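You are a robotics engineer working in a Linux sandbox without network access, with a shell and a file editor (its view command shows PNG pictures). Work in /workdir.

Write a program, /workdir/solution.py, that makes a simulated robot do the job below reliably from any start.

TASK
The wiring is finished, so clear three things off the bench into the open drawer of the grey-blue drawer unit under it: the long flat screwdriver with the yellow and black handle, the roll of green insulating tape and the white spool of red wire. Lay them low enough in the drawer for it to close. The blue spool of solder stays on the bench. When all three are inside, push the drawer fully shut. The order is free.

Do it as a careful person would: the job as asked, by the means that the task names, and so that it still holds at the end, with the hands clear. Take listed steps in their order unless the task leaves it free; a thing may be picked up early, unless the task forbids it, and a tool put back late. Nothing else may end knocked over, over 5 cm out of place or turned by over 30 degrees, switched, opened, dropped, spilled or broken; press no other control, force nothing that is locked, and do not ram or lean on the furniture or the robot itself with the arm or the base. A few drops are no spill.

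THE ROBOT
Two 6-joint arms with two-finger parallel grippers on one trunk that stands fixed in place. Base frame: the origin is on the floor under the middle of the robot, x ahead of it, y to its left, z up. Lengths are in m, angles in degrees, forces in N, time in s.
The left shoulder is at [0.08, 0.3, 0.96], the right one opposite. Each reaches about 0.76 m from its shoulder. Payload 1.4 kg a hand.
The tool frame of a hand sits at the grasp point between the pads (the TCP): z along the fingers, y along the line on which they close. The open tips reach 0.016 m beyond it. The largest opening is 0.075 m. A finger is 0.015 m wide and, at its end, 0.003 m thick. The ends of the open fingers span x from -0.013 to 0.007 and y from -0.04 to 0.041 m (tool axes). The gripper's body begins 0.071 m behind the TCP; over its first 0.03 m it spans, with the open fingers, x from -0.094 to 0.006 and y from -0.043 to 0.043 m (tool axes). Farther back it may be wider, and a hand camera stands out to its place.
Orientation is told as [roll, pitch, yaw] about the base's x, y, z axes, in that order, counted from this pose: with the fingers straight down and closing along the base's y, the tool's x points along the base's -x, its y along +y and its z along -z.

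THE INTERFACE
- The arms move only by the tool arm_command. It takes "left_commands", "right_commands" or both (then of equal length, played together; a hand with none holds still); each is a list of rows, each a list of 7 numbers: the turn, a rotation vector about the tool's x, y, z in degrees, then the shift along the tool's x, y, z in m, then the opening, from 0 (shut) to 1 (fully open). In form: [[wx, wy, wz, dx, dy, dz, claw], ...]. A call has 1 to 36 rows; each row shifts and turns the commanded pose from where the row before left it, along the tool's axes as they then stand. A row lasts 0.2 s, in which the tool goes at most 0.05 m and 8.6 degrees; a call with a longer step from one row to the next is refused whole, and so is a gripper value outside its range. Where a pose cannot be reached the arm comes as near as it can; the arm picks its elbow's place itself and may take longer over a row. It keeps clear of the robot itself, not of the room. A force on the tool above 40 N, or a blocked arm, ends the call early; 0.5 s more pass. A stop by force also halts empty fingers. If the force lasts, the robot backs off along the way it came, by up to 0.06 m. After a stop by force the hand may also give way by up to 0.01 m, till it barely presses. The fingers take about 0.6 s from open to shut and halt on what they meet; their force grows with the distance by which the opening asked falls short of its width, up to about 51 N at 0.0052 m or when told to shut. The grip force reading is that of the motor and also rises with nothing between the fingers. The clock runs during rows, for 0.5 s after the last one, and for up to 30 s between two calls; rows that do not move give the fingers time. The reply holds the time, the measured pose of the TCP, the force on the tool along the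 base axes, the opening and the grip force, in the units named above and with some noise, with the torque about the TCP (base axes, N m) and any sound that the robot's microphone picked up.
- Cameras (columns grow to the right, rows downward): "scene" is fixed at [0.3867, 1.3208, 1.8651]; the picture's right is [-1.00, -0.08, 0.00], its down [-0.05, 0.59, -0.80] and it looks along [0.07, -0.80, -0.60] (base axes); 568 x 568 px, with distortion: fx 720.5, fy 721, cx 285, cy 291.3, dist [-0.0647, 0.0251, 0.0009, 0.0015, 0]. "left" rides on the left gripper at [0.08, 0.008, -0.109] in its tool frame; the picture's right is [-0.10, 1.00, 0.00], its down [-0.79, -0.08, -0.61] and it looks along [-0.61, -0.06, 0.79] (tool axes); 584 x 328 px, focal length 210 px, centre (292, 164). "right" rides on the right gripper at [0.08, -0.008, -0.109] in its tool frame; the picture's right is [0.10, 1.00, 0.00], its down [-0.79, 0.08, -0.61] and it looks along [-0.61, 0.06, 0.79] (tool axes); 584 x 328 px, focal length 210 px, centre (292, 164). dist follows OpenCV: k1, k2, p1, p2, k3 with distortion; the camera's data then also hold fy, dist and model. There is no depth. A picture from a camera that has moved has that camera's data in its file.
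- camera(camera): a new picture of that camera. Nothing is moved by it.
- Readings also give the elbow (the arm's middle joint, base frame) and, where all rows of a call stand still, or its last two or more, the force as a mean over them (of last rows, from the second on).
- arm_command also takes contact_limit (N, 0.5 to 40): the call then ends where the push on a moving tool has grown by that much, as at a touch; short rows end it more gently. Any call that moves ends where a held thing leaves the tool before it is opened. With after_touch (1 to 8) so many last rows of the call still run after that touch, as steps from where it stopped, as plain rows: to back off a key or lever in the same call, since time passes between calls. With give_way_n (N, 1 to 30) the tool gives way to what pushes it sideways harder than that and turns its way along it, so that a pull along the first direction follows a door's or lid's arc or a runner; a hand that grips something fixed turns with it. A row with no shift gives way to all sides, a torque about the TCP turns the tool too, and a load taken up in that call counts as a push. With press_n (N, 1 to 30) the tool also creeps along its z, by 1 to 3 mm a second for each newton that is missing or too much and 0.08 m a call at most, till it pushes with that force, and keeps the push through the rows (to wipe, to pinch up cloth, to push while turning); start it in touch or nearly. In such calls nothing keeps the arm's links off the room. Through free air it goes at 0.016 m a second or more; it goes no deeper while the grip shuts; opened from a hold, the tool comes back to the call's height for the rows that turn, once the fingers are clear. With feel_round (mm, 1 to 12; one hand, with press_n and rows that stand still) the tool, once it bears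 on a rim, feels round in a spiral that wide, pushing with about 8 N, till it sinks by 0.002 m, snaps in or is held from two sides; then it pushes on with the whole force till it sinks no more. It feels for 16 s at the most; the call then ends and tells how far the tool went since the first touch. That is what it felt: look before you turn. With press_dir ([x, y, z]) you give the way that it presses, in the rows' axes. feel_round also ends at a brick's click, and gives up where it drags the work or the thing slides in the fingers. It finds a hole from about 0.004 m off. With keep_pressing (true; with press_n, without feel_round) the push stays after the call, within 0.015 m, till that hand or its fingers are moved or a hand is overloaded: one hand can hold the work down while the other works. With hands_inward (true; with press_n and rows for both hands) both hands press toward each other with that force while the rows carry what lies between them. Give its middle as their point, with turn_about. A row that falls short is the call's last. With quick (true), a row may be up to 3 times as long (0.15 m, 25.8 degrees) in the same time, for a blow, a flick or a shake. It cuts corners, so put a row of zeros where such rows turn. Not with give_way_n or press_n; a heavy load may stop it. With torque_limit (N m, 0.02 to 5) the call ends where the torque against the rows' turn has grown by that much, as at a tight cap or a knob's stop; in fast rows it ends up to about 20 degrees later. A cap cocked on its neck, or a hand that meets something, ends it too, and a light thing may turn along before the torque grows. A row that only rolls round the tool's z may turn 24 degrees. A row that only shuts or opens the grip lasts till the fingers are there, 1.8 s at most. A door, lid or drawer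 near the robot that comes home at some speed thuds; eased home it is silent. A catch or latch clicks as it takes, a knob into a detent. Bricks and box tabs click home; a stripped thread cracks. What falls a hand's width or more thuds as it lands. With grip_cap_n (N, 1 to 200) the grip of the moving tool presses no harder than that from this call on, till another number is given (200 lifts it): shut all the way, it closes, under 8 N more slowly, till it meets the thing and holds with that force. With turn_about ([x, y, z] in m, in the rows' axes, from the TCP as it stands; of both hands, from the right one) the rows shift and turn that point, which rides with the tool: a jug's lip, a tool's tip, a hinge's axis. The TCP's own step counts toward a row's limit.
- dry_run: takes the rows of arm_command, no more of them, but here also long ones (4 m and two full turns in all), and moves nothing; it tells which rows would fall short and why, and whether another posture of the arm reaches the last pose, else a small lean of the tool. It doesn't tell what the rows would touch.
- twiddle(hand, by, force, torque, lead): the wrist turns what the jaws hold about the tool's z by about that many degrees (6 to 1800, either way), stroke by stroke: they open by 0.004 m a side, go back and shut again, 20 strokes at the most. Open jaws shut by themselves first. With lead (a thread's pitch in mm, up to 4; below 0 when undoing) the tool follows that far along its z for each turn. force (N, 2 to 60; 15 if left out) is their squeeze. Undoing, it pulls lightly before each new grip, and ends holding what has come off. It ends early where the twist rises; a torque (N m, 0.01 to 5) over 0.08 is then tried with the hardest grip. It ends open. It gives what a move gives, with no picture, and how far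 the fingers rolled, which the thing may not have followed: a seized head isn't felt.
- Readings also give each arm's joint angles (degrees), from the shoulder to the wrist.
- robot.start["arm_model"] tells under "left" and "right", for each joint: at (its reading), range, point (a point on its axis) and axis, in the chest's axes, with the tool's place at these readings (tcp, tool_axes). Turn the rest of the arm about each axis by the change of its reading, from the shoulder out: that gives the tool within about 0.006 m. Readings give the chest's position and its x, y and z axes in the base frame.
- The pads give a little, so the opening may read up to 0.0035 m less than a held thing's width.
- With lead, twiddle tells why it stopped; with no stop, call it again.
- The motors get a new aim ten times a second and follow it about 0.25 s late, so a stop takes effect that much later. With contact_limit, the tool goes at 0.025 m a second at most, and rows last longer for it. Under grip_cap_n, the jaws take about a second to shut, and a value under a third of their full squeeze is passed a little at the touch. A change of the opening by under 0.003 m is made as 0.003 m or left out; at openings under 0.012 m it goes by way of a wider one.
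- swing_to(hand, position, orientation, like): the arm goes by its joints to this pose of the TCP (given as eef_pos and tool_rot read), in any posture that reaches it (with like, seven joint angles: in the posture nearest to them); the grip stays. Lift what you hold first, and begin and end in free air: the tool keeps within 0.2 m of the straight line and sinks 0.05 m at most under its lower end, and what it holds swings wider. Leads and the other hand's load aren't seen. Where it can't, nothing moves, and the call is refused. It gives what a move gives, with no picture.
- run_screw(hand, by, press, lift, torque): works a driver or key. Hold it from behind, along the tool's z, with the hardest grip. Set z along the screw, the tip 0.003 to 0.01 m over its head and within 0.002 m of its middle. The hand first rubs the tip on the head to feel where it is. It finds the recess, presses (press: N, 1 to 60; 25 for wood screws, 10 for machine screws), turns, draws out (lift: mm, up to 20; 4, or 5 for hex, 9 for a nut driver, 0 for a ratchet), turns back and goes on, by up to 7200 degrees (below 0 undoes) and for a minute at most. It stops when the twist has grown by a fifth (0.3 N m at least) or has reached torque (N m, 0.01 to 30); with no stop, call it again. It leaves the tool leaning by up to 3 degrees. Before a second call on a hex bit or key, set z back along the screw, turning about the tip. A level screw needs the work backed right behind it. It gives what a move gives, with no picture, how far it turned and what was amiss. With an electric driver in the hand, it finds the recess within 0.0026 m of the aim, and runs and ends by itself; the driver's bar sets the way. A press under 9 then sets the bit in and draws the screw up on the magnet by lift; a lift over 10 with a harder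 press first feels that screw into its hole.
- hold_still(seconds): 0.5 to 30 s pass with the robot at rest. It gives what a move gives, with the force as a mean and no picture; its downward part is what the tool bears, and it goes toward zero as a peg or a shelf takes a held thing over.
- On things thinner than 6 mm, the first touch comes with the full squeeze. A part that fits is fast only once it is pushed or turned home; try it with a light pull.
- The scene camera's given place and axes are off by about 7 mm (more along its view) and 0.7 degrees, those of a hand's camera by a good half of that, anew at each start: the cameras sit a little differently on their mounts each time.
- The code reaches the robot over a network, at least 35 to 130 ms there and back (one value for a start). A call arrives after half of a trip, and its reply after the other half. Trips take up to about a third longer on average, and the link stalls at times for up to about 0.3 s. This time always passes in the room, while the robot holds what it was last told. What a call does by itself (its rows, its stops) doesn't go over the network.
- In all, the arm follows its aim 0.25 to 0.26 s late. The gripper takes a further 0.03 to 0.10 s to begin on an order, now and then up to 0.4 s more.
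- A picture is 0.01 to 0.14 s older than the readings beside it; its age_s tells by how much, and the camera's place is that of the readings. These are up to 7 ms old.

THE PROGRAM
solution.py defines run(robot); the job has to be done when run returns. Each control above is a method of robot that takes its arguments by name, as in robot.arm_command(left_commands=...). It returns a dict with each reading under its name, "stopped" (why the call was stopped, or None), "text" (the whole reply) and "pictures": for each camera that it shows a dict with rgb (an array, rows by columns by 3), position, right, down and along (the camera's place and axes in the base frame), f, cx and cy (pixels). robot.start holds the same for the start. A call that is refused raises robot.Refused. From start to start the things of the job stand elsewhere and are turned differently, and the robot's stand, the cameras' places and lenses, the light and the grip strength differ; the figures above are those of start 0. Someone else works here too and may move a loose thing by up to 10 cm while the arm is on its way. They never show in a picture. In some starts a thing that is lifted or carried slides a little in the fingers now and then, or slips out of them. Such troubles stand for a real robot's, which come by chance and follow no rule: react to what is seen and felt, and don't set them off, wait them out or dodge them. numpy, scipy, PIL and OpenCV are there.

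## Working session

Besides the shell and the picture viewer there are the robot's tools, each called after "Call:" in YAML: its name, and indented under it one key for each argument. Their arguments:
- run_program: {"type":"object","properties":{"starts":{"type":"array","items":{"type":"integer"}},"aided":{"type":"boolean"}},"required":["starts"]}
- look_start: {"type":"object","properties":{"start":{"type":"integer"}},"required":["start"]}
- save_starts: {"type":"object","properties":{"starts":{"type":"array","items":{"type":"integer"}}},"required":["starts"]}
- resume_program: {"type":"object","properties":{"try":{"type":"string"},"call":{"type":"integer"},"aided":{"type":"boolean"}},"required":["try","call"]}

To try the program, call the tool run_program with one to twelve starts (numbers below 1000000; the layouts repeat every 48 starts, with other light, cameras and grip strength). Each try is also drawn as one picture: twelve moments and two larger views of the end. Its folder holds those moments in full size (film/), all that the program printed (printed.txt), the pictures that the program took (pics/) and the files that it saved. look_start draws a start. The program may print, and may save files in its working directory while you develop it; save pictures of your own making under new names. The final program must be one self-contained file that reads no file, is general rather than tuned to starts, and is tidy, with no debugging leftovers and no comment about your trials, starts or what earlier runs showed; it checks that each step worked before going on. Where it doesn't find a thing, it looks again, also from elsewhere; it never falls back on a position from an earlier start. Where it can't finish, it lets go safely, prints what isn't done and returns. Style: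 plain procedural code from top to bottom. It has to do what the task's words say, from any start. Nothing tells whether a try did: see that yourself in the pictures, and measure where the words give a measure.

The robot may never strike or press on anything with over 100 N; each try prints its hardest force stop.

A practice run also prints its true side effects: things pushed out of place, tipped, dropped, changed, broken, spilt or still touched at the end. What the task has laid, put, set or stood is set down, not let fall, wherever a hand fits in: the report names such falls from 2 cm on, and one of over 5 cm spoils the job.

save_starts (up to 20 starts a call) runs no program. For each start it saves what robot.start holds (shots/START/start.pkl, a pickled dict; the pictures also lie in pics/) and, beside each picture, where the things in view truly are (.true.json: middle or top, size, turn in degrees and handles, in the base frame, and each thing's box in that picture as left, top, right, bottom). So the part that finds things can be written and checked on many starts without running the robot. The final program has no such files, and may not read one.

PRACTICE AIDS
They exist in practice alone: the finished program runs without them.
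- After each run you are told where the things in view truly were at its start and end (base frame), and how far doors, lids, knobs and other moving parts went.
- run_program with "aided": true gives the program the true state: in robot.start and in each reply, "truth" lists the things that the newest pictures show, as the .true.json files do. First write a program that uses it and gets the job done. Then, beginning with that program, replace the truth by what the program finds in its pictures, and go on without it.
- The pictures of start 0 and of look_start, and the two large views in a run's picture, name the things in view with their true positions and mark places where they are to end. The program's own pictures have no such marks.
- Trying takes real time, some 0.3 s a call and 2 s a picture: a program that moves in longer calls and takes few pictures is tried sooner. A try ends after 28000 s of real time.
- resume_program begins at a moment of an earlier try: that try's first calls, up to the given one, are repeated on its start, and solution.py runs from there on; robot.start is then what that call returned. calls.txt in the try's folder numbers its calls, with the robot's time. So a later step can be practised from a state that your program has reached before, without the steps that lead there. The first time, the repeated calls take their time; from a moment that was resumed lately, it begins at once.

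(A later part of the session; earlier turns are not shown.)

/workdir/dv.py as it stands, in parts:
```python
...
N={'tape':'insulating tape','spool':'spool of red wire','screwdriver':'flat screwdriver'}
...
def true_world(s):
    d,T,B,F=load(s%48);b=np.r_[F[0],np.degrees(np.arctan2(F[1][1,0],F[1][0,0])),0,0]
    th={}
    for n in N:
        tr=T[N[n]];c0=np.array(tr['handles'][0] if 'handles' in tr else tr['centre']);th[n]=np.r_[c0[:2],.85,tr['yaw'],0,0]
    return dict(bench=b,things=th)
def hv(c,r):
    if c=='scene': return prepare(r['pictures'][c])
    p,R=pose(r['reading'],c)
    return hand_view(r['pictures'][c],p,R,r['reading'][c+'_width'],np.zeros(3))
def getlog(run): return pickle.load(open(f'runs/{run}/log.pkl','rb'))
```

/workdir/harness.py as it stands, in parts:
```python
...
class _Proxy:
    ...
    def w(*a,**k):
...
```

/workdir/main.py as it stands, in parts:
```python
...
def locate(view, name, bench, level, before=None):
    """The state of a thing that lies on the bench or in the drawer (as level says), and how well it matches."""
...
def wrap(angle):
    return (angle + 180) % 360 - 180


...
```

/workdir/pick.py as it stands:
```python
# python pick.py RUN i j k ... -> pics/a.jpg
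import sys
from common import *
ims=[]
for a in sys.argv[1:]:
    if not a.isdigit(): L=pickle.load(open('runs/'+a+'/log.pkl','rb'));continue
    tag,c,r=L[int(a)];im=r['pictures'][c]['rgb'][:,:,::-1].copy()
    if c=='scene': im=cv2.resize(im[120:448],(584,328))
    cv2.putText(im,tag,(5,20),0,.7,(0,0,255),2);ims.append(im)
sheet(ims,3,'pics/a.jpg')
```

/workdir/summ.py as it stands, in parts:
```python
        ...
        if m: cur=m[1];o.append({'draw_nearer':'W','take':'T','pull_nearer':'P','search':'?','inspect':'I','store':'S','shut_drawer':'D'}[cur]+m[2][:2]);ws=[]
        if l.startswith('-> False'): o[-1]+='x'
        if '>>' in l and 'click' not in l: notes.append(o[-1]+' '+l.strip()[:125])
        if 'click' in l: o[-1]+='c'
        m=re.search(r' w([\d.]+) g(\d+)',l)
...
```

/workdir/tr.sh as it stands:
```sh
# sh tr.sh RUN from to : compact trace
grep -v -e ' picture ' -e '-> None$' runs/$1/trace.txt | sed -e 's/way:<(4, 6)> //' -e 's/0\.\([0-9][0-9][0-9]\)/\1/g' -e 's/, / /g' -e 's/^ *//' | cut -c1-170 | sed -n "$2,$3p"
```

```bash
cd /workdir; sed -i "s/notes.append(o\[-1\]+' '/notes.append((o or ['-'])[-1]+' '/; s/if 'click' in l: o/if o and 'click' in l: o/; s/if l.startswith('-> False')/if o and l.startswith('-> False')/" summ.py; python summ.py 015; sed -n 168,215p runs/015_start30/trace.txt | cut -c1-190
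```

```text
9 Tsp Ssp Tta Sta Wsc Wsc Tsc Ssc Tsc Ssc Dc | ta z512 gap35, sp z517 gap19, sc z536 gap-6
      Ssc #97 >> ['stopped in row 8 (right hand): the held thing left the tool; the commanded pose is now the measured one']
10 Tsp Ssp Tta Sta Psc Psc Psc Wsc Wsc Psc Wsc Psc Wsc Tsc Ssc Dc | ta z512 gap26, sp z517 gap29, sc z510 gap7
18 Tta Sta Tsp Ssp Psc Psc Wsc Psc Wsc Psc Wsc Psc Wsc Psc Wsc Wsc Psc Wsc Psc Wsc Psc Wsc Psc Wsc Psc Wsc Psc Wsc Wsc Psc Wsc Psc Wsc Wsc Psc Wsc Psc Wsc Psc Wsc Tsc Ssc Dc | ta z512 gap37, sp z517 gap29, sc z510 gap20
22 Tta Sta Psp Tsp Ssp~60.3>58.0 Wsc Wsc ?sc ?sc ?sc ?sc | ta z512 gap26, sp z517 gap33, sc z670 gap-36
      - #12 >> ['left hand out of reach, approached as far as the arm can: row 2 (row 2: joint 4 at its end (1 is at the shoulder); s
      - #17 >> ['right hand out of reach, approached as far as the arm can: row 2 (row 2: joint 4 at its end (1 is at the shoulder); 
      Wsc #105 >> ['heard: thud']
30 Pta Tta Sta Psp Psp Tsp Ssp Wsc Wsc ?sc ?sc ?sc ?sc | ta z512 gap37, sp z517 gap20, sc z565 gap-18
      Wsc #113 >> ['heard: thud']
32 Pta Tta Sta Psp Tsp Ssp Psc Psc Tsc Ssc Dc | ta z512 gap32, sp z517 gap24, sc z518 gap34
35 Tta Sta Tsp Ssp Wsc Wsc Tsc Ssc Dc | ta z512 gap26, sp z517 gap27, sc z518 gap8
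41 Tsp Ssp Ttax Tta Sta Isc Wsc ?sc ?sc ?sc ?sc | ta z512 gap41, sp z517 gap26, sc z7 gap81
      Wsc #90 >> ['heard: thud, thud']
      Wsc #91 >> ['heard: thud']
43 Tsp Ssp Pta Tta Sta Wsc Iscx ?sc Wsc ?sc ?sc ?sc | ta z512 gap35, sp z517 gap24, sc z548 gap-5
      Wsc #107 >> ['heard: thud']
47 Tta Sta Psp Psp Psp Tsp Ssp Psc Psc Psc Psc Tsc Ssc Dc | ta z512 gap35, sp z517 gap30, sc z518 gap16
-> None
best_storing screwdriver -> None (0.0s)
plan_draw screwdriver -> {score:-0.206 hand:right along:0.140 width:0.006 grasp:[0.597 -0.134 0.861 40 0 35] shift:[-0.076 -0.187 0.000 0 -0 0]} (0.0s)
draw_nearer screwdriver {score:-0.206 hand:right along:0.140 width:0.006 grasp:[0.597 -0.134 0.861 40 0 35] shift:[-0.076 -0.187 0.000 0 -0 0]}
  take screwdriver {score:-0.206 hand:right along:0.140 width:0.006 grasp:[0.597 -0.134 0.861 40 0 35] shift:[-0.076 -0.187 0.000 0 -0 0]}
    #103 t146.5 r move [0.562 -0.164 0.947 40 0 35] off [-1, -4, 2] [0, 0, 1] F[-7, -2, -1] w55.9 g0 elb70
    #104 picture 34 right
    see screwdriver ([0.740 -0.037 0.850 -146 -2 2],0.665) err [31, 14, 0] -4
  -> False
-> None
best_storing screwdriver -> None (0.0s)
plan_draw screwdriver -> {score:-0.208 hand:right along:0.140 width:0.006 grasp:[0.621 -0.118 0.861 34 0 40] shift:[-0.108 -0.193 0.000 0 -0 0]} (0.0s)
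draw_nearer screwdriver {score:-0.208 hand:right along:0.140 width:0.006 grasp:[0.621 -0.118 0.861 34 0 40] shift:[-0.108 -0.193 0.000 0 -0 0]}
  take screwdriver {score:-0.208 hand:right along:0.140 width:0.006 grasp:[0.621 -0.118 0.861 34 0 40] shift:[-0.108 -0.193 0.000 0 -0 0]}
    #105 t147.7 r move [0.579 -0.147 0.942 34 0 40] off [0, -4, 1] [0, 0, 0] F[-3, -1, -1] w55.9 g0 elb72
    #106 picture 35 right
    see screwdriver ([0.738 -0.036 0.851 -146 -2 3],0.616) err [29, 15, 1] -4
    #107 t149.8 r move [0.599 -0.125 0.888 34 0 40] off [-2, -5, 3] [0, 0, 0] F[-7, -2, 0] w55.9 g0 elb71
    #108 picture 36 right
    see screwdriver ([0.737 -0.033 0.852 -146 -3 4],0.563) err [28, 18, 2] -4
    #109 t151.3 r move [0.619 -0.109 0.860 34 0 40] off [0, -7, 19] [0, 0, 1] F[-13, -4, 3] w55.9 g0 elb64
    #110 picture 37 right
    see screwdriver ([0.724 -0.032 0.850 41 -2 2],0.546) err [15, 19, 0] -177
    #111 t154.3 r set_ [0.619 -0.109 0.860 34 0 40] off [4, -2, 20] [0, 0, 2] F[-1, -1, 4] w5.2 g34 elb63
  -> True
  #112 t160.1 r move [0.519 -0.307 0.892 34 -0 42] off [-1, -2, -9] [0, 1, -1] F[5, -1, -1] w5.2 g35 elb103
  #113 >> ['heard: thud']
  #113 t161.4 r move [0.519 -0.307 0.898 34 -0 42] off [-1, -2, -8] [0, 1, -1] F[0, 0, -3] w56.2 g0 elb102
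  #114 t163.1 r move [0.474 -0.337 0.982 34 -0 42] off [1, 1, -6] [0, 1, -1] F[4, 0, 0] w56.2 g0 elb98
  #115 picture 38 right
-> None
search screwdriver 1
  park 
    #116 t168.0 r move [0.180 -0.560 0.990 -65 0 0] off [2, -1, -1] [1, 0, 0] F[-2, 4, -2] w0.4 g0 elb88
  -> None
  #117 picture 39 scene
  inspect screwdriver [0.724, -0.068, 0.85]
    #118 t173.2 r move [0.573 -0.109 1.020 15 0 40] off [2, -3, 2] [0, 0, 1] F[-4, -2, -3] w0.4 g0 elb51
    #119 t173.9 r move [0.573 -0.109 1.020 15 0 40] off [2, -2, 2] [0, 0, 1] F[-10, -4, -6] w0.4 g0 elb51
    #120 picture 40 right
    #121 t174.7 r move [0.573 -0.109 1.020 15 0 40] off [2, -2, 2] [0, 0, 1] F[-10, -3, -6] w0.4 g0 elb51
  -> False
  inspect screwdriver [0.719, 0.212, 0.85]
    park 
      #122 t179.8 r move [0.180 -0.560 0.990 -65 0 0] off [0, -1, 1] [0, 0, 0] F[-2, 6, -3] w0.4 g0 elb88
    -> None
    #123 t184.6 l move [0.607 0.242 0.991 -15 0 40] off [1, 0, 3] [0, 0, 1] F[-11, 1, -3] w0.0 g10 elb58
    #124 t185.4 l move [0.607 0.242 0.991 -15 0 40] off [1, -1, 3] [0, 0, 1] F[-7, 1, -2] w0.0 g11 elb58
```

```bash
cd /workdir; cat vis.py; cat dv.py
```

```text
BENCH_Z, FLOOR_Z, TRAVEL = 0.85, 0.503, 0.25
COLOURS = dict(ground=(95, 95, 92), wood=(225, 190, 158), blue=(68, 82, 100), pale=(155, 155, 158),
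               green=(60, 140, 65), card=(205, 180, 145), red=(90, 28, 28), white=(210, 210, 210),
               yellow=(232, 202, 75), black=(58, 58, 60), steel=(125, 120, 120))
UNDER = [((.290, -.211, .05), (.75, .211, .575), 'blue')]
DRAWER = [((.070, -.1655, .495), (.476, .1655, .503), 'pale'),
          ((.057, -.178, .495), (.476, -.1655, .546), 'pale'),
          ((.057, .1655, .495), (.476, .178, .546), 'pale'),
          ((.057, -.178, .495), (.070, .178, .546), 'pale'),
          ((.0405, -.206, .469), (.057, .206, .572), 'blue')]
OVER = [((.288, -.211, .575), (.75, .211, .695), 'blue'),
        ((.245, -.331, .829), (.92, 1.20, .850), 'wood')]


def turn(yaw):
    return Rot.from_rotvec(np.multiply.outer(yaw, UP), degrees=True).as_matrix()


def box_points(low, high):
    corners = np.array(list(itertools.product(*zip(low, high))))
    return np.vstack([np.linspace(a, b, 40) for a, b in itertools.combinations(corners, 2) if (a != b).sum() == 1])


def rings(*profile):
    a = np.linspace(0, 2 * np.pi, 48, endpoint=False)
    return np.vstack([np.c_[r * np.cos(a), r * np.sin(a), z + 0 * a] for z, r in profile])


def lying(*profile):
    return rings(*profile)[:, [2, 0, 1]] @ Rot.from_euler('y', -4, degrees=True).as_matrix() + [0, 0, .016]


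SHAPES = {
    'tape': [(rings((0, .031), (.0195, .031)), 'green'), (rings((.0195, .0215)), 'card')],
    'spool': [(rings((0, .0305), (.002, .0305)), 'white'), (rings((.002, .024), (.026, .024)), 'red'),
              (rings((.026, .0305), (.028, .0305)), 'white'), (rings((.028, .008)), 'steel')],
    'screwdriver': [(lying((-.043, .008), (-.041, .015), (-.029, .0168)), 'yellow'),
                    (lying((-.029, .0168), (.009, .0165), (.035, .0127)), 'black'),
                    (lying((.035, .0127), (.055, .014), (.060, .009)), 'yellow'),
                    (lying((.060, .0032), (.151, .0032)), 'steel'), (lying((.151, .0035), (.167, .003)), 'black')]}
FURNITURE = [(box_points(low, high), colour) for low, high, colour in UNDER + DRAWER + OVER]


def tones(rgb):
    """Lightness (played down), red against green and green against blue, all on a log scale."""
    return np.log(np.asarray(rgb, np.float32) + 25) @ np.float32([[.1, 1, 0], [.1, -1, 1], [.1, 0, -1]])


def prepare(picture, pivot=None):
    rgb = cv2.convertScaleAbs(picture['rgb'], alpha=np.clip(190 / (np.percentile(picture['rgb'], 97) + 1), 1, 3))
    f, centre = np.array([picture['f'], picture.get('fy', picture['f'])]), np.array([picture['cx'], picture['cy']])
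    if 'dist' in picture:
        rgb = cv2.undistort(rgb, np.array([[f[0], 0, centre[0]], [0, f[1], centre[1]], [0, 0, 1]]), np.array(picture['dist']))
    position = np.array(picture['position'])
    return dict(rgb=rgb, tones=cv2.GaussianBlur(tones(rgb), (0, 0), .7), f=f, centre=centre, position=position,
                axes=np.array([picture['right'], picture['down'], picture['along']]),
                pivot=position if pivot is None else pivot, hidden=np.zeros(rgb.shape[:2], np.uint8))


def project(view, points):
    local = (points - view['position']) @ view['axes'].T
    return view['centre'] + view['f'] * local[..., :2] / np.maximum(local[..., 2:], 1e-3), local[..., 2]


def on_plane(view, pixels, z):
    ray = np.insert((pixels - view['centre']) / view['f'], 2, 1, 1) @ view['axes']
    return view['position'] + ray * (z - view['position'][2]) / np.minimum(ray[:, 2:], -1e-3)


def sample(image, pixels):
    pixels = np.float32(pixels)
    return cv2.remap(image, pixels[..., 0], pixels[..., 1], cv2.INTER_LINEAR, borderMode=cv2.BORDER_REPLICATE)


def placed(view, points, state):
    """Model points as the camera's data make them appear. state: x, y, z, yaw and the camera's own tip about x and y."""
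    tip = Rot.from_rotvec([state[4], state[5], 0], degrees=True).as_matrix()
    return (points @ turn(state[3]).T + state[:3] - view['pivot']) @ tip + view['pivot']


def outline(view, parts, state, ground):
    """Visible points on the outlines of convex parts, each with its outward normal and the change of tone across it."""
    height, width = view['hidden'].shape
    labels, pieces = np.zeros((height, width), np.uint8), []
    for label, (points, _) in enumerate(parts, 1):
        pixels, depth = project(view, placed(view, points, state))
        points, pixels, depth = points[depth > .04], pixels[depth > .04], depth[depth > .04]
        if len(points) < 3:
            continue
        hull = cv2.convexHull(np.float32(pixels), returnPoints=False)[:, 0]
        cv2.fillConvexPoly(labels, np.int32(pixels[hull] * 8), label, shift=3)
        following = np.roll(hull, -1)
        side = pixels[following] - pixels[hull]
        length = np.linalg.norm(side, axis=1) + 1e-9
        spot = np.interp(np.arange(.5, length.sum() - .5, np.clip(length.sum() / 60, 2, 8)), np.r_[0, length.cumsum()], np.arange(len(hull) + 1))
        k, share = spot.astype(int), spot[:, None] % 1
        near, far = (1 - share) / depth[hull[k], None], share / depth[following[k], None]
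        pieces.append(np.c_[(points[hull[k]] * near + points[following[k]] * far) / (near + far),
                            pixels[hull[k]] + share * side[k], side[k, ::-1] * [1, -1] / length[k, None], label + 0 * k])
    rows = np.vstack(pieces + [np.zeros((0, 8))])
    rows = rows[((rows[:, 3:5] > 3) & (rows[:, 3:5] < [width - 4, height - 4])).all(1)]
    inner, outer = (tuple(np.int32(rows[:, 3:5] + way * rows[:, 5:7] + .5).T[::-1]) for way in (-1, 2))
    palette = tones([COLOURS[ground]] + [COLOURS[colour] for _, colour in parts])
    change = palette[labels[inner]] - palette[labels[outer]]
    keep = (labels[inner] == rows[:, 7]) & (labels[outer] < rows[:, 7]) & change.any(1) & (view['hidden'][outer] == 0)
    return rows[keep, :3], rows[keep, 5:7], change[keep]


def edges(view, pixels, normals, change, reach):
    """How far along each normal the expected change of tone lies, and how clear it is (0 to 1)."""
    steps = np.arange(-reach - 1, reach + 1.1, .5)
    line = pixels[:, None] + steps[:, None] * normals[:, None]
    profile = np.einsum('nkc,nc->nk', sample(view['tones'], line), change / (change ** 2).sum(1, keepdims=True))
    fall = np.maximum(profile[:, :-4] - profile[:, 4:], 0) * (sample(view['hidden'], line[:, 2:-2]) == 0)
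    steps = steps[2:-2]
    best = (fall * np.exp(-.5 * (steps / reach) ** 2)).argmax(1)
    weight = fall ** 4 * (abs(steps - steps[best, None]) <= 1) + 1e-12 * (steps == 0)
    return (weight * steps).sum(1) / weight.sum(1), np.minimum(fall[np.arange(len(best)), best] / .35, 1)


def fit(view, parts, guess, spread, ground, reaches=(8, 5, 3, 2)):
    """Moves a model until its outlines lie on the picture's edges. Gives its state and the share of outline found."""
    state, guess, found = np.array(guess, float), np.array(guess, float), 0
    for reach in reaches:
        points, normals, change = outline(view, parts, state, ground)
        if len(points) < 12:
            return state, 0, 0
        pixels = project(view, placed(view, points, state))[0]
        shift, clear = edges(view, pixels, normals, change, reach)
        for _ in range(4):
            now = project(view, placed(view, points, state))[0]
            miss = ((now - pixels) * normals).sum(1) - shift
            slope = np.stack([((project(view, placed(view, points, state + step))[0] - now) * normals).sum(1) * 100
                              for step in np.diag(spread) / 100], 1)
            weight = clear ** 2 / (1 + (miss / (.3 * reach)) ** 2) * min(1, 60 / len(points))
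            state -= spread * np.linalg.solve(slope.T @ (slope * weight[:, None]) + np.eye(6),
                                              slope.T @ (miss * weight) + (state - guess) / spread)
        found = np.mean(clear * (abs(miss) < .6 * reach))
    return state, found, len(points)


def finger(width, side, sections):
    return np.array([[x, side * (width / 2 + y), z] for z, back, *faces in sections for x in (back, .007) for y in faces])


FINGER = [(.016, -.006, .0007, .0027), (-.012, -.029, .0013, .0085), (-.045, -.07, .002, .027), (-.066, -.09, .002, .028)]


def hand_view(picture, p, R, width, mount):
    view = prepare(picture, p)
    view['position'] = view['position'] - R @ mount
    for points in [finger(width, side, FINGER) for side in (1, -1)] + [box_points((-.094, -.045, -.085), (.007, .045, -.064))]:
        cv2.fillConvexPoly(view['hidden'], cv2.convexHull(np.int32(project(view, points @ R.T + p)[0])), 1)
    view['hidden'] = cv2.dilate(view['hidden'], np.ones((7, 7)))
    return view


def finger_offset(picture, p, R, width):
    tips = [(finger(width, side, FINGER[:2]) @ R.T, 'black') for side in (1, -1)]
    state, found, _ = fit(prepare(picture), tips, [*p, 0, 0, 0], np.array([.003, .003, .003, 0.001, 0.001, 0.001]), 'wood', (12, 8, 5, 3, 2))
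    return R.T @ (state[:3] - p), found


def rough_furniture(views):
    """Likely places (x, y, yaw) of the furniture, best first, from bright bench and drawer beside darker ground."""
    pairs = [[(.28, y, BENCH_Z), (.19, y, BENCH_Z)] for y in (-.29, -.22, .25, .35, .45)]
    pairs += [[(x, -.295, BENCH_Z), (x, -.385, BENCH_Z)] for x in (.28, .36, .44, .52)]
    pairs += [[(.28, y, BENCH_Z), (.29, y, .67)] for y in (-.14, 0, .14)]
    pairs += [[(.12, y, .53), (.0, y, .53)] for y in (-.12, .12)]
    pairs += [[(x, .13 * side, .53), (x, .23 * side, .53)] for x in (.11, .18) for side in (1, -1)]
    shifts = np.array([(x, y, 0) for x in np.arange(.05, .55, .02) for y in np.arange(-.4, .41, .02)])
    yaws = np.arange(-69, 70, 3)
    scores = np.zeros((len(yaws), len(shifts)))
    for view, (k, yaw) in itertools.product(views, enumerate(yaws)):
        pixels, depth = project(view, shifts[:, None] + np.reshape(pairs, (-1, 3)) @ turn(yaw).T)
        seen = (depth > .05) & (pixels > 0).all(2) & (pixels < view['hidden'].shape[::-1]).all(2) & (sample(view['hidden'], pixels) == 0)
        tone = sample(view['tones'], pixels) @ [3, 1, 1]
        scores[k] += (np.clip(tone[:, ::2] - tone[:, 1::2], -1, .7) * seen[:, ::2] * seen[:, 1::2]).sum(1)
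    best = np.argsort(-scores, axis=None)[:40:4]
    return [np.r_[shifts[k % len(shifts)], yaws[k // len(shifts)], 0, 0] for k in best]


def fit_furniture(view, guess, parts=FURNITURE):
    fixed = view['pivot'] is view['position']
    spread = np.array([.03, .03, .007, 2, .7, .7] if fixed else [.03, .03, .008, 4, 3, 3])
    return fit(view, parts, guess, spread, 'ground', (20, 14, 10, 7, 5, 3, 2))


HUES = {'tape': (105, 150, .35), 'spool': (-14, 11, .42), 'screwdriver': (42, 68, .38)}


def patches(view, name):
    """Middles (pixels) and areas of the patches that have the thing's telling colour."""
    hue, saturation, value = cv2.split(cv2.cvtColor(np.float32(cv2.GaussianBlur(view['rgb'], (0, 0), .7)), cv2.COLOR_RGB2HSV))
    low, high, least = HUES[name]
    mask = ((hue - low) % 360 < high - low) & (saturation > least) & (saturation * value > 22)
    _, _, stats, middles = cv2.connectedComponentsWithStats(np.uint8(mask))
    order = [k for k in np.argsort(-stats[:, 4]) if k > 0 and stats[k, 4] >= 3]
    return middles[order], stats[order, 4]


def locate(view, name, bench, level, before=None):
    """The state of a thing that lies on the bench or in the drawer (as level says), and how well it matches."""
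    middles, areas = patches(view, name)
    spots = on_plane(view, middles, level + .014)
    x, y, _ = ((spots - bench[:3]) @ turn(bench[3])).T
    there = (x > .17) & (x < .64) & (y > -.40) & (y < .56) if level == BENCH_Z else (x > 0) & (x < .4) & (abs(y) < .23)
    guesses = [] if before is None else [before]
    for spot in spots[there & (areas * (project(view, spots)[1] / view['f'][0]) ** 2 > 2e-5)][:6]:
        if name == 'screwdriver':
            yaws = np.arange(0, 360, 6)
            ways = turn(yaws)[:, :, 0]
            grip = project(view, spot + ways[:, None] * np.linspace(.025, .06, 8)[:, None])[0]
            k = (sample(view['tones'], grip)[..., 0] + sample(view['hidden'], grip)).sum(1).argmin()
            for yaw, along in [(yaws[k], -.038), (yaws[k] - 180, .047)] + ([] if before is None else [(before[3], .047)]):
                guesses.append(np.r_[(spot - along * turn(yaw)[:, 0])[:2], level, yaw, 0, 0])
        else:
            away = (spot - view['position'])[:2]
            guesses.append(np.r_[spot[:2] + away / np.linalg.norm(away) * (.018 if name == 'spool' else 0), level, 0, 0, 0])
    fixed = view['pivot'] is view['position']
    spread = np.array([.03, .03, .001, 15, .01, .01] if fixed else [.03, .03, .004 if name == 'screwdriver' else .007, 15, 3, 3])
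    best = None, 0
    for guess in guesses:
        guess = np.r_[guess[:2], level, guess[3:]]
        parts = SHAPES[name]
        if name == 'screwdriver' and (view['position'] - guess[:3]) @ turn(guess[3])[:, 0] < 0:
            parts = parts[::-1]
        scale = view['f'][0] / np.linalg.norm(guess[:3] - view['position'])
        reaches = np.geomspace(np.clip(.012 * scale, 4, 14), np.clip(.0022 * scale, 2, 4), 6).round()
        state, found, count = fit(view, parts, guess, spread, 'wood' if level == BENCH_Z else 'pale', reaches)
        if found * min(count / 50, 1) > best[1]:
            best = state, found * min(count / 50, 1)
    return best
from common import *
import glob,time
exec(open('main.py').read())
N={'tape':'insulating tape','spool':'spool of red wire','screwdriver':'flat screwdriver'}
def logs(pat='runs/009_start*'):
    for f in sorted(glob.glob(pat)):
        try: L=pickle.load(open(f+'/log.pkl','rb'))
        except Exception as e: continue
        s=int(f.split('start')[-1]);_,T0,_,F=load(s%48)
        for t,c,r in L:
            T=dict(T0);T.update({x['name']:x for x in r.get('truth',[])})
            yield s,t,c,r,T,F
def pose(r,h):
    return np.array(r[h+'_eef_pos']),Rot.from_euler('xyz',r[h+'_tool_rot'],degrees=True).as_matrix()@DOWN
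def draw(v,parts,st,ground,im=None,k=1,col=(0,255,255)):
    if im is None: im=cv2.resize(v['rgb'][:,:,::-1],None,fx=k,fy=k,interpolation=cv2.INTER_CUBIC)
    P,n,ch=outline(v,parts,st,ground)
    for u in project(v,placed(v,P,st))[0]: cv2.circle(im,tuple(int(x) for x in ((u+.5)*k-.5).round()),1,col,-1)
    return im
def true_world(s):
    d,T,B,F=load(s%48);b=np.r_[F[0],np.degrees(np.arctan2(F[1][1,0],F[1][0,0])),0,0]
    th={}
    for n in N:
        tr=T[N[n]];c0=np.array(tr['handles'][0] if 'handles' in tr else tr['centre']);th[n]=np.r_[c0[:2],.85,tr['yaw'],0,0]
    return dict(bench=b,things=th)
def hv(c,r):
    if c=='scene': return prepare(r['pictures'][c])
    p,R=pose(r['reading'],c)
    return hand_view(r['pictures'][c],p,R,r['reading'][c+'_width'],np.zeros(3))
def getlog(run): return pickle.load(open(f'runs/{run}/log.pkl','rb'))
```

```bash
cd /workdir; grep -n -e "see screwdriver" -e "^draw_nearer" -e "^pull_nearer" -e "^take" -e "^store" -e "thud" -e "best_storing screw" -e set_ runs/015_start22/trace.txt | cut -c1-170; echo; grep -n -e "see screwdriver" -e "^draw_nearer" -e "^pull_nearer" -e "^take" -e "^store" -e "thud" -e "best_storing screw" runs/015_start30/trace.txt | cut -c1-170 | head -12
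```

```text
30:  see screwdriver ([0.696 -0.021 0.850 187 0 -0],0.705) err [3, 1, 0] -2
34:best_storing screwdriver -> None (0.0s)
35:take tape {score:0.041 clear:0.024 hand:left along:0 width:0.062 grasp:[0.606 0.194 0.869 -10 0 30] way:<(4, 6)> state:[0.418 0.026 0.503 -100 0 0]}
45:  #29 t48.7 l set_ [0.611 0.180 0.863 -10 0 30] off [-1, 2, 10] [0, -1, 1] F[-6, 2, 0] w60.9 g23 elb56
47:store tape {score:0.041 clear:0.024 hand:left along:0 width:0.062 grasp:[0.606 0.194 0.869 -10 0 30] way:<(4, 6)> state:[0.418 0.026 0.503 -100 0 0]}
56:  set_down left tape [0.418 0.029 0.522 -100 0 30]
76:best_storing screwdriver -> None (0.0s)
78:pull_nearer spool {score:-0.215 hand:right first:[0.723 -0.195 0.888 -81 48 0] last:[0.614 -0.212 0.888 -81 48 0]}
97:best_storing screwdriver -> None (0.0s)
98:take spool {score:0.036 clear:0.019 hand:right along:0 width:0.061 grasp:[0.625 -0.210 0.869 10 0 35] way:<(4, 6)> state:[0.417 -0.174 0.503 90 0 -0]}
109:  #70 t109.6 r set_ [0.631 -0.199 0.866 10 0 35] off [3, -3, 7] [0, 0, 1] F[-3, -1, 1] w60.3 g22 elb59
111:store spool {score:0.036 clear:0.019 hand:right along:0 width:0.061 grasp:[0.625 -0.210 0.869 10 0 35] way:<(4, 6)> state:[0.417 -0.174 0.503 90 0 -0]}
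120:  set_down right spool [0.417 -0.177 0.522 90 0 35]
140:best_storing screwdriver -> None (0.0s)
142:draw_nearer screwdriver {score:-0.197 hand:right along:0.115 width:0.006 grasp:[0.579 -0.036 0.861 7 10 35] shift:[-0.124 -0.074 0.000 0 -0 0]}
146:    see screwdriver ([0.716 -0.017 0.850 186 -0 1],0.527) err [23, 5, 0] -3
149:best_storing screwdriver -> None (0.0s)
151:draw_nearer screwdriver {score:-0.199 hand:right along:0.140 width:0.006 grasp:[0.573 -0.032 0.861 6 5 35] shift:[-0.143 -0.077 0.000 0 -0 0]}
155:    see screwdriver ([0.702 -0.021 0.850 185 -0 3],0.527) err [9, 1, 0] -4
159:    see screwdriver ([0.707 -0.018 0.850 186 -0 3],0.507) err [14, 4, 0] -3
162:    see screwdriver ([0.707 -0.021 0.850 185 -0 3],0.506) err [14, 1, 0] -4
163:    #103 t147.9 r set_ [0.560 -0.029 0.851 6 5 35] off [5, -3, 23] [0, 0, 2] F[-6, -4, 4] w4.9 g32 elb67
166:  #105 >> ['heard: thud']
186:    see screwdriver ([0.832 0.060 0.850 -57 0 0],0.301) err [386, 171, 347] -65 tilt129
196:    see screwdriver ([0.865 0.086 0.850 -80 -1 0],0.425) err [419, 197, 347] -88 tilt129
277:    see screwdriver ([0.864 0.093 0.850 -70 2 0],0.328) err [414, 234, 347] -96 tilt120
316:    see screwdriver ([0.862 0.088 0.850 -81 -1 1],0.442) err [412, 229, 347] -107 tilt120

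21:  see screwdriver ([0.705 -0.028 0.850 -142 0 -0],0.700) err [-4, 23, 0] 0
22:  see screwdriver ([0.710 -0.056 0.850 -140 -0 1],0.810) err [1, -5, 0] 2
23:  see screwdriver ([0.761 -0.055 0.850 -146 -1 2],0.624) err [52, -4, 0] -4
27:best_storing screwdriver -> None (0.0s)
29:pull_nearer tape {score:-0.219 hand:left first:[0.766 0.295 0.876 90 -60 0] last:[0.636 0.296 0.876 90 -60 0]}
46:best_storing screwdriver -> None (0.0s)
47:take tape {score:0.036 clear:0.019 hand:left along:0 width:0.062 grasp:[0.627 0.294 0.869 0 0 35] way:<(4, 6)> state:[0.473 -0.032 0.503 -90 0 0]}
60:store tape {score:0.036 clear:0.019 hand:left along:0 width:0.062 grasp:[0.627 0.294 0.869 0 0 35] way:<(4, 6)> state:[0.473 -0.032 0.503 -90 0 0]}
89:best_storing screwdriver -> None (0.0s)
91:pull_nearer spool {score:-0.252 hand:right first:[0.780 -0.248 0.883 -86 69 0] last:[0.650 -0.258 0.883 -86 69 0]}
110:best_storing screwdriver -> None (0.0s)
112:pull_nearer spool {score:-0.215 hand:right first:[0.707 -0.258 0.889 -86 42 0] last:[0.637 -0.262 0.889 -86 42 0]}
```

```bash
cd /workdir; grep -n -e "see screwdriver" -e "^draw_nearer" -e "^pull_nearer" -e "^take" -e "^store" -e "thud" -e "best_storing screw" -e set_ runs/015_start18/trace.txt | cut -c1-150 | sed -n '12,60p;150,200p'
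```

```text
86:store spool {score:0.036 clear:0.018 hand:right along:0 width:0.061 grasp:[0.628 -0.246 0.869 10 0 35] way:<(4, 6)> state:[0.435 -0.176 0.503 90 0 
95:  set_down right spool [0.435 -0.179 0.522 90 0 35]
114:best_storing screwdriver -> None (0.0s)
117:pull_nearer screwdriver {score:-0.235 hand:right first:[0.735 -0.039 0.886 110 -69 0] last:[0.613 -0.083 0.886 110 -69 0]}
120:  see screwdriver ([0.721 -0.048 0.853 103 -3 0],0.842) err [1, -4, 3] -2
122:best_storing screwdriver -> None (0.0s)
125:pull_nearer screwdriver {score:-0.223 hand:right first:[0.723 -0.034 0.887 111 -66 0] last:[0.601 -0.080 0.887 111 -66 0]}
128:  see screwdriver ([0.720 -0.048 0.853 103 -3 1],0.865) err [0, -4, 3] -2
132:  see screwdriver ([0.721 -0.051 0.854 102 -3 0],0.825) err [1, -7, 4] -3
139:  see screwdriver ([0.694 -0.052 0.851 112 -2 -0],0.853) err [7, -1, 1] -5 tilt157
141:best_storing screwdriver -> None (0.0s)
143:draw_nearer screwdriver {score:-0.208 hand:left along:0.140 width:0.006 grasp:[0.640 0.081 0.861 -68 25 35] shift:[-0.106 0.157 -0.000 0 0 0]}
150:    see screwdriver ([0.694 -0.061 0.850 117 2 1],0.660) err [7, -10, 0] 0 tilt157
153:    see screwdriver ([0.700 -0.060 0.848 -53 -1 -0],0.749) err [13, -9, -2] -170 tilt157
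157:best_storing screwdriver -> None (0.0s)
160:pull_nearer screwdriver {score:-0.218 hand:right first:[0.711 -0.066 0.889 -69 57 0] last:[0.608 -0.105 0.889 -69 57 0]}
166:  see screwdriver ([0.694 -0.050 0.853 114 -2 1],0.963) err [7, 1, 3] -3 tilt157
168:best_storing screwdriver -> None (0.0s)
170:draw_nearer screwdriver {score:-0.207 hand:left along:0.140 width:0.006 grasp:[0.637 0.081 0.861 -66 25 35] shift:[-0.106 0.156 -0.000 0 0 0]}
177:    see screwdriver ([0.694 -0.060 0.850 117 1 1],0.613) err [7, -9, 0] 0 tilt157
182:    see screwdriver ([0.697 -0.065 0.849 -64 -1 -1],0.664) err [10, -14, -1] 179 tilt157
186:best_storing screwdriver -> None (0.0s)
189:pull_nearer screwdriver {score:-0.216 hand:right first:[0.708 -0.075 0.890 -70 54 0] last:[0.605 -0.113 0.890 -70 54 0]}
195:  see screwdriver ([0.694 -0.051 0.853 113 -2 1],0.939) err [7, 0, 3] -4 tilt157
197:best_storing screwdriver -> None (0.0s)
199:draw_nearer screwdriver {score:-0.207 hand:left along:0.140 width:0.006 grasp:[0.638 0.081 0.861 -67 25 35] shift:[-0.106 0.156 -0.000 0 0 0]}
206:    see screwdriver ([0.694 -0.059 0.850 117 1 1],0.639) err [7, -8, 0] 0 tilt157
209:    see screwdriver ([0.695 -0.062 0.849 -64 -1 -1],0.675) err [8, -11, -1] 179 tilt157
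213:best_storing screwdriver -> None (0.0s)
216:pull_nearer screwdriver {score:-0.216 hand:right first:[0.707 -0.072 0.890 -69 54 0] last:[0.604 -0.110 0.890 -69 54 0]}
222:  see screwdriver ([0.694 -0.050 0.853 113 -2 1],0.936) err [7, 1, 3] -4 tilt157
224:best_storing screwdriver -> None (0.0s)
226:draw_nearer screwdriver {score:-0.207 hand:left along:0.140 width:0.006 grasp:[0.637 0.082 0.861 -67 25 35] shift:[-0.106 0.155 -0.000 0 0 0]}
233:    see screwdriver ([0.695 -0.063 0.850 117 1 1],0.695) err [8, -12, 0] 0 tilt157
236:    see screwdriver ([0.693 -0.061 0.851 118 2 1],0.598) err [6, -10, 1] 1 tilt157
239:    see screwdriver ([0.691 -0.064 0.849 -67 -2 -1],0.670) err [4, -13, -1] 176 tilt157
243:best_storing screwdriver -> None (0.0s)
246:pull_nearer screwdriver {score:-0.216 hand:right first:[0.702 -0.075 0.890 -70 54 0] last:[0.599 -0.113 0.890 -70 54 0]}
252:  see screwdriver ([0.695 -0.050 0.853 113 -2 1],0.958) err [8, 1, 3] -4 tilt157
254:best_storing screwdriver -> None (0.0s)
256:draw_nearer screwdriver {score:-0.207 hand:left along:0.140 width:0.006 grasp:[0.639 0.082 0.861 -67 25 35] shift:[-0.106 0.155 -0.000 0 0 0]}
263:    see screwdriver ([0.698 -0.068 0.851 117 1 0],0.656) err [11, -17, 1] 0 tilt157
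266:best_storing screwdriver -> None (0.0s)
268:draw_nearer screwdriver {score:-0.208 hand:left along:0.140 width:0.006 grasp:[0.632 0.059 0.861 -63 25 35] shift:[-0.110 0.173 -0.000 0 0 0]}
272:    see screwdriver ([0.694 -0.059 0.851 118 1 1],0.626) err [7, -8, 1] 1 tilt157
275:    see screwdriver ([0.698 -0.061 0.848 -64 -1 -1],0.604) err [11, -10, -2] 179 tilt157
279:best_storing screwdriver -> None (0.0s)
282:pull_nearer screwdriver {score:-0.217 hand:right first:[0.709 -0.071 0.890 -69 54 0] last:[0.606 -0.110 0.890 -69 54 0]}
288:  see screwdriver ([0.695 -0.051 0.853 113 -2 1],0.943) err [8, 0, 3] -4 tilt157
618:  #253 t605.8 l set_ [0.574 0.119 0.859 -64 15 25] off [-1, 2, 14] [1, 0, 1] F[-6, 1, 5] w33.1 g33 elb70
620:store screwdriver {score:0.036 clear:0.020 hand:left along:0.012 width:0.032 grasp:[0.581 0.122 0.869 -65 15 25] way:<(4, 6)> state:[0.479 -0.095 
629:  set_down left screwdriver [0.479 -0.081 0.522 -90 30 25]
643:  see screwdriver ([0.494 -0.104 0.503 91 2 -0],0.902) err [-5, -12, 0] 2 tilt157
644:  see screwdriver ([0.493 -0.103 0.502 91 2 -1],0.976) err [-6, -11, -1] 2 tilt157
```

```bash
cd /workdir; n=$(grep -n "^draw_nearer" runs/015_start9/trace.txt | head -1 | cut -d: -f1); sed -n "$n,\$p" runs/015_start9/trace.txt | grep -v -e '-> None$' | sed -e 's/0\.\([0-9][0-9][0-9]\)/\1/g' -e 's/, / /g' -e 's/^ *//' | cut -c1-150 | head -95
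```

```text
draw_nearer screwdriver {score:-204 hand:right along:140 width:006 grasp:[653 -190 861 77 -25 30] shift:[-110 -057 000 0 -0 0]}
take screwdriver {score:-204 hand:right along:140 width:006 grasp:[653 -190 861 77 -25 30] shift:[-110 -057 000 0 -0 0]}
park 
#73 t105.6 l move [180 560 990 65 0 0] off [0 -2 0] [0 0 0] F[0 -3 -3] w0.0 g19 elb88
#74 t113.0 r move [616 -222 944 77 -25 30] off [-1 -3 3] [0 -1 0] F[-13 0 -3] w56.2 g0 elb68
#75 picture 25 right
see screwdriver ([685 -031 850 -101 -1 0],746) err [0 14 0] 4
-> False
best_storing screwdriver -> {score:-001 clear:014 hand:right along:012 width:032 grasp:[682 -046 869 79 -35 40] way:<(4 6)> state:[352 -107 503 300 0 
plan_draw screwdriver -> {score:-205 hand:right along:140 width:006 grasp:[658 -172 861 79 -25 35] shift:[-108 -077 000 0 -0 0]} (0.0s)
draw_nearer screwdriver {score:-205 hand:right along:140 width:006 grasp:[658 -172 861 79 -25 35] shift:[-108 -077 000 0 -0 0]}
take screwdriver {score:-205 hand:right along:140 width:006 grasp:[658 -172 861 79 -25 35] shift:[-108 -077 000 0 -0 0]}
#76 t115.3 r move [622 -211 940 79 -25 35] off [-2 0 3] [0 0 0] F[0 1 1] w56.2 g0 elb66
#77 picture 26 right
see screwdriver ([690 -022 851 -101 -1 0],749) err [5 23 1] 4
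#78 t117.4 r move [648 -180 885 79 -25 35] off [-3 -1 3] [0 0 0] F[-6 -1 0] w56.2 g0 elb62
#79 picture 27 right
see screwdriver ([687 -016 852 -101 -1 0],695) err [2 29 2] 4
#80 t118.9 r move [662 -155 860 79 -25 35] off [1 -12 24] [-1 -1 0] F[-4 -4 7] w56.2 g1 elb56
#81 picture 28 right
see screwdriver ([684 -023 853 259 -0 -0],672) err [-1 22 3] 4
#82 t122.3 r set_ [662 -155 860 79 -25 35] off [3 0 16] [0 -2 1] F[-7 -2 2] w5.0 g35 elb56
-> True
#83 t126.2 r move [557 -240 888 78 -27 36] off [-2 0 -10] [0 2 -1] F[8 1 -1] w5.0 g35 elb99
#84 t127.6 r move [557 -240 894 78 -27 36] off [-2 0 -10] [0 1 -1] F[-1 0 -2] w56.2 g0 elb99
#85 t129.1 r move [520 -280 977 78 -27 36] off [-1 1 -10] [0 1 -1] F[0 1 -3] w56.2 g0 elb96
#86 picture 29 right
see screwdriver ([583 -107 850 -98 0 0],765) err [7 18 0] 5 tilt22
best_storing screwdriver -> {score:034 clear:018 hand:right along:012 width:032 grasp:[581 -121 869 82 -15 25] way:<(4 6)> state:[367 -127 503 300 0 0
take screwdriver {score:034 clear:018 hand:right along:012 width:032 grasp:[581 -121 869 82 -15 25] way:<(4 6)> state:[367 -127 503 300 0 0]}
#87 t132.6 r move [558 -152 959 82 -15 25] off [0 0 2] [0 -1 0] F[-11 -4 -4] w56.2 g0 elb60
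#88 picture 30 right
see screwdriver ([584 -115 850 262 -1 -0],781) err [8 10 0] 5 tilt22
#89 t134.8 r move [572 -143 897 82 -15 25] off [1 0 8] [0 -1 0] F[3 0 1] w56.2 g0 elb65
#90 t135.5 r move [570 -143 892 82 -15 25] off [1 -1 6] [0 0 0] F[2 0 1] w56.2 g0 elb67
#91 picture 31 right
see screwdriver ([580 -114 850 -99 -2 0],707) err [4 11 0] 4 tilt22
#92 t137.1 r move [577 -127 863 81 -15 25] off [-1 -4 15] [0 -1 0] F[-8 -3 3] w56.2 g0 elb67
#93 picture 32 right
see screwdriver ([580 -114 851 -98 -1 0],730) err [4 11 1] 5 tilt22
#94 t138.1 r move [578 -125 855 82 -15 25] off [-2 -6 23] [0 -1 0] F[-6 -4 7] w56.2 g0 elb67
#95 picture 33 right
see screwdriver ([580 -114 850 -98 -1 0],746) err [4 11 0] 5 tilt22
#96 t140.3 r set_ [578 -125 855 82 -15 25] off [-1 -4 21] [0 -1 0] F[-2 -2 6] w31.7 g34 elb66
-> True
store screwdriver {score:034 clear:018 hand:right along:012 width:032 grasp:[581 -121 869 82 -15 25] way:<(4 6)> state:[367 -127 503 300 0 0]}
#97 >> ['stopped in row 8 (right hand): the held thing left the tool; the commanded pose is now the measured one']
#97 t143.2 r move [566 -138 932 82 -15 24] off [0 0 0] [0 0 0] F[0 0 0] w0.0 g0 elb59 STOPPED
#98 t144.6 r move [558 -149 988 82 -15 24] off [0 2 0] [0 0 0] F[0 1 0] w56.5 g0 elb46
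#99 picture 34 right
see screwdriver ([580 -120 848 268 -2 -1],830) err [12 6 -2] 5 tilt22
best_storing screwdriver -> {score:034 clear:018 hand:right along:012 width:032 grasp:[579 -135 869 88 -15 25] way:<(4 6)> state:[367 -127 503 300 0 0
take screwdriver {score:034 clear:018 hand:right along:012 width:032 grasp:[579 -135 869 88 -15 25] way:<(4 6)> state:[367 -127 503 300 0 0]}
#100 t147.4 r move [559 -168 959 88 -15 25] off [-1 0 6] [0 -1 0] F[-10 -2 -4] w56.5 g0 elb58
#101 picture 35 right
see screwdriver ([575 -117 848 268 -1 -0],747) err [7 9 -2] 5 tilt22
#102 t149.8 r move [566 -146 892 88 -15 25] off [1 -1 8] [0 -1 0] F[2 0 2] w56.5 g0 elb67
#103 picture 36 right
see screwdriver ([572 -114 850 267 -2 -0],705) err [4 12 0] 4 tilt22
#104 t151.4 r move [570 -127 861 87 -15 25] off [1 -6 17] [0 -1 0] F[1 -3 6] w56.5 g0 elb68
#105 picture 37 right
see screwdriver ([571 -115 851 267 -1 -0],734) err [3 11 1] 4 tilt22
#106 t153.8 r set_ [570 -127 861 87 -15 25] off [0 -5 15] [0 -1 0] F[-1 -1 3] w31.7 g34 elb69
-> True
store screwdriver {score:034 clear:018 hand:right along:012 width:032 grasp:[579 -135 869 88 -15 25] way:<(4 6)> state:[367 -127 503 300 0 0]}
#107 t155.9 r move [562 -144 944 87 -16 25] off [-3 0 -15] [0 2 -1] F[-5 0 -4] w31.7 g33 elb61
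#108 picture 38 right
#109 t159.0 r move [337 -140 925 120 -10 25] off [1 -3 -2] [-1 1 0] F[3 0 -1] w31.7 g34 elb113
#110 picture 39 right
#111 t162.2 r move [337 -140 615 120 -10 25] off [0 -1 2] [0 0 0] F[-3 -1 3] w31.3 g33 elb128
#112 picture 40 right
#113 t163.8 r move [374 -140 563 120 -10 25] off [-1 1 3] [0 1 0] F[-2 1 4] w31.7 g33 elb113
#114 picture 41 right
set_down right screwdriver [374 -140 522 120 -10 25]
#115 t164.6 r move [375 -141 554 120 -10 25] off [-2 2 3] [0 1 0] F[-3 2 4] w31.7 g33 elb111
#116 t165.7 r move [375 -141 539 120 -10 25] off [0 2 4] [0 0 0] F[-4 1 6] w31.7 g34 elb109
#117 t166.5 r move [375 -141 534 120 -10 25] off [2 2 4] [0 0 0] F[-2 1 4] w31.7 g34 elb108
#118 t167.2 r move [375 -141 529 120 -10 25] off [3 2 4] [0 0 0] F[-2 1 4] w31.7 g34 elb107
#119 t168.0 r move [375 -141 524 120 -10 25] off [4 2 6] [0 0 0] F[-2 0 7] w31.7 g34 elb106
#120 t168.7 r move [375 -141 519 120 -10 25] off [4 2 10] [0 0 0] F[-4 -1 10] w31.7 g34 elb106
#121 picture 42 right
#122 t170.3 r move [375 -141 527 120 -10 25] off [1 1 0] [0 0 0] F[0 0 -1] w46.4 g0 elb106
#123 t172.1 r move [376 -148 580 120 -10 25] off [-2 0 -4] [0 1 0] F[1 2 -2] w46.4 g0 elb114
#124 picture 43 right
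#125 t173.5 r move [337 -140 615 120 -10 25] off [-1 -1 -3] [0 1 0] F[2 -1 -4] w46.4 g0 elb127
#126 picture 44 right
see screwdriver ([366 -111 506 297 8 4],663) err [-6 26 3] 4 tilt24
see screwdriver ([367 -101 504 298 7 5],823) err [-5 36 1] 5 tilt24
#127 t176.4 r move [337 -140 925 120 -10 25] off [-1 -2 -4] [0 1 0] F[0 -1 -2] w46.4 g0 elb114
shut_drawer 
plan_push  -> {score:027 clear:010 room:13.915 hand:right above:[222 013 933 90 0 0] start:[222 013 558 90 -0 0] first:[257 013 558 90 -0 0] last:[495
#128 t179.4 r move [222 013 933 90 0 0] off [-1 -1 2] [0 0 0] F[-2 -6 -1] w0.0 g22 elb82
#129 t182.5 r move [222 013 558 90 -0 0] off [0 2 5] [0 0 1] F[-3 -4 5] w0.0 g22 elb91
#130 t183.3 r move [223 011 553 90 -0 0] off [-1 1 4] [0 0 0] F[-1 -3 3] w0.0 g22 elb91
#131 t184.8 r move [257 013 558 90 -0 0] off [-9 2 3] [0 1 0] F[-5 -3 4] w0.0 g22 elb85
```

```bash
cd /workdir; cat > t30.py <<'EOF'
from dv import *
import sys
src=open('main.py').read()
rows=[]
for run in sorted(glob.glob('runs/01[345]_start*')):
    s=int(run.split('start')[1]);w=true_world(s)
    for t,c,r in getlog(run[5:]):
        T={x['name']:x for x in r['truth']}
        if N['screwdriver'] not in T: continue
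        x=T[N['screwdriver']]
        if not(.855<x['centre'][2]<.875) or 'store' in t or 'set_down' in t: continue
        if not('screw' in t or 'survey' in t): continue
        st=np.r_[x['handles'][0][:2],.85,x['yaw'],0,0]
        v=hv(c,r);fixed=c=='scene'
        best={0:0,1:0}
        # all guesses
        import builtins
        rec=[]
        _fit=fit
        def fit(*a,**k):
            o=_fit(*a,**k);rec.append(o);return o
        locate(v,'screwdriver',w['bench'],.85,st if 'survey' not in t else None)
        fit=_fit
        for state,f,n in rec:
            if np.linalg.norm((state-st)[:2])<.06:
                k=int(abs(wrap(state[3]-st[3]))>90);best[k]=max(best[k],f*min(n/50,1))
        d=np.linalg.norm(v['position']-st[:3])
        rows.append((run[5:],t,c,round(d,2),round(best[0],2),round(best[1],2)))
pickle.dump(rows,open('flip.pkl','wb'))
import collections
G=collections.defaultdict(list)
for run,t,c,d,a,b in rows:
    G[('scene' if c=='scene' else 'survey' if 'survey' in t else 'near' if d<.2 else 'mid' if d<.26 else 'far')].append((a,b,run,t,d))
for k,v in G.items():
    v=[x for x in v if max(x[:2])>.4]
    r=np.array([x[1]/max(x[0],.01) for x in v]);print(k,len(v),np.percentile(r,[10,50,75,90,97,100]).round(2))
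    for x in v:
        if x[1]>.97*x[0]: print('   ',x)
EOF
time python t30.py
```

```text
Traceback (most recent call last):
  File "/workdir/t30.py", line 36, in <module>
    r=np.array([x[1]/max(x[0],.01) for x in v]);print(k,len(v),np.percentile(r,[10,50,75,90,97,100]).round(2))
                                                               ~~~~~~~~~~~~~^^^^^^^^^^^^^^^^^^^^^^^^
IndexError: index -1 is out of bounds for axis 0 with size 0

real	1m4.635s
user	1m4.567s
sys	0m0.749s
```

```bash
cd /workdir; sh tr.sh 015_start22 1 22; python pick.py 015_start22 0 1 2 3 4 5
```

```text
survey 
#1 t2.2 l move [420 220 1.100 -12 0 25] off [0 0 -4] [0 0 -1] F[-3 0 -4] w0.0 g39 elb61
#3 t4.4 l move [300 170 970 -25 0 0] off [1 1 3] [0 0 1] F[0 0 1] w0.0 g39 elb96
#5 t8.1 l move [180 560 990 65 0 0] off [0 -2 0] [0 0 0] F[-1 -6 -2] w0.0 g38 elb89
#6 t10.3 r move [420 -220 1.100 12 0 25] off [3 -3 -6] [0 0 -1] F[-5 0 -6] w0.0 g40 elb61
#8 t12.4 r move [300 -170 970 25 0 0] off [3 -1 2] [0 0 1] F[4 1 3] w0.0 g41 elb96
#10 t16.1 r move [180 -560 990 -65 0 0] off [-2 2 0] [0 0 0] F[-3 7 -4] w0.0 g40 elb89
#12 >> ['left hand out of reach approached as far as the arm can: row 2 (row 2: joint 4 at its end (1 is at the shoulder); short by 0.02 m and 0.0 degrees)']
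#12 t18.2 l move [181 560 1.028 65 0 1] off [0 0 0] [0 0 0] F[-1 -2 -1] w0.0 g39 elb78 STOPPED
#14 t22.3 l move [260 080 1.000 -25 0 0] off [-2 0 4] [1 -1 0] F[-4 4 -3] w0.0 g39 elb84
#16 t26.8 l move [180 560 990 65 0 0] off [-2 -1 -2] [0 0 0] F[-2 -6 -3] w0.0 g39 elb89
#17 >> ['right hand out of reach approached as far as the arm can: row 2 (row 2: joint 4 at its end (1 is at the shoulder); short by 0.02 m and 0.0 degrees)']
#17 t27.8 r move [179 -559 1.027 -65 -0 0] off [0 0 0] [0 0 0] F[-2 4 -2] w0.0 g40 elb79 STOPPED
#19 t31.9 r move [260 -080 1.000 25 0 0] off [1 -3 5] [0 0 0] F[-4 -4 -4] w0.0 g40 elb83
#21 t36.4 r move [180 -560 990 -65 0 0] off [1 0 1] [0 0 0] F[-2 6 -4] w0.0 g40 elb88
see tape ([612 190 850 3 0 -0],951) err [4 4 0]
see tape ([606 196 847 -5 2 -0],964) err [-2 10 -3]
see spool ([723 -189 850 3 0 -0],976) err [2 2 0]
see spool ([720 -202 848 1 -0 4],864) err [-1 -11 -2]
see screwdriver ([696 -021 850 187 0 -0],705) err [3 1 0] -2
-> True
best_storing tape -> {score:041 clear:024 hand:left along:0 width:062 grasp:[606 194 869 -10 0 30] state:[418 026 503 -100 0 0]} (0.6s)
```

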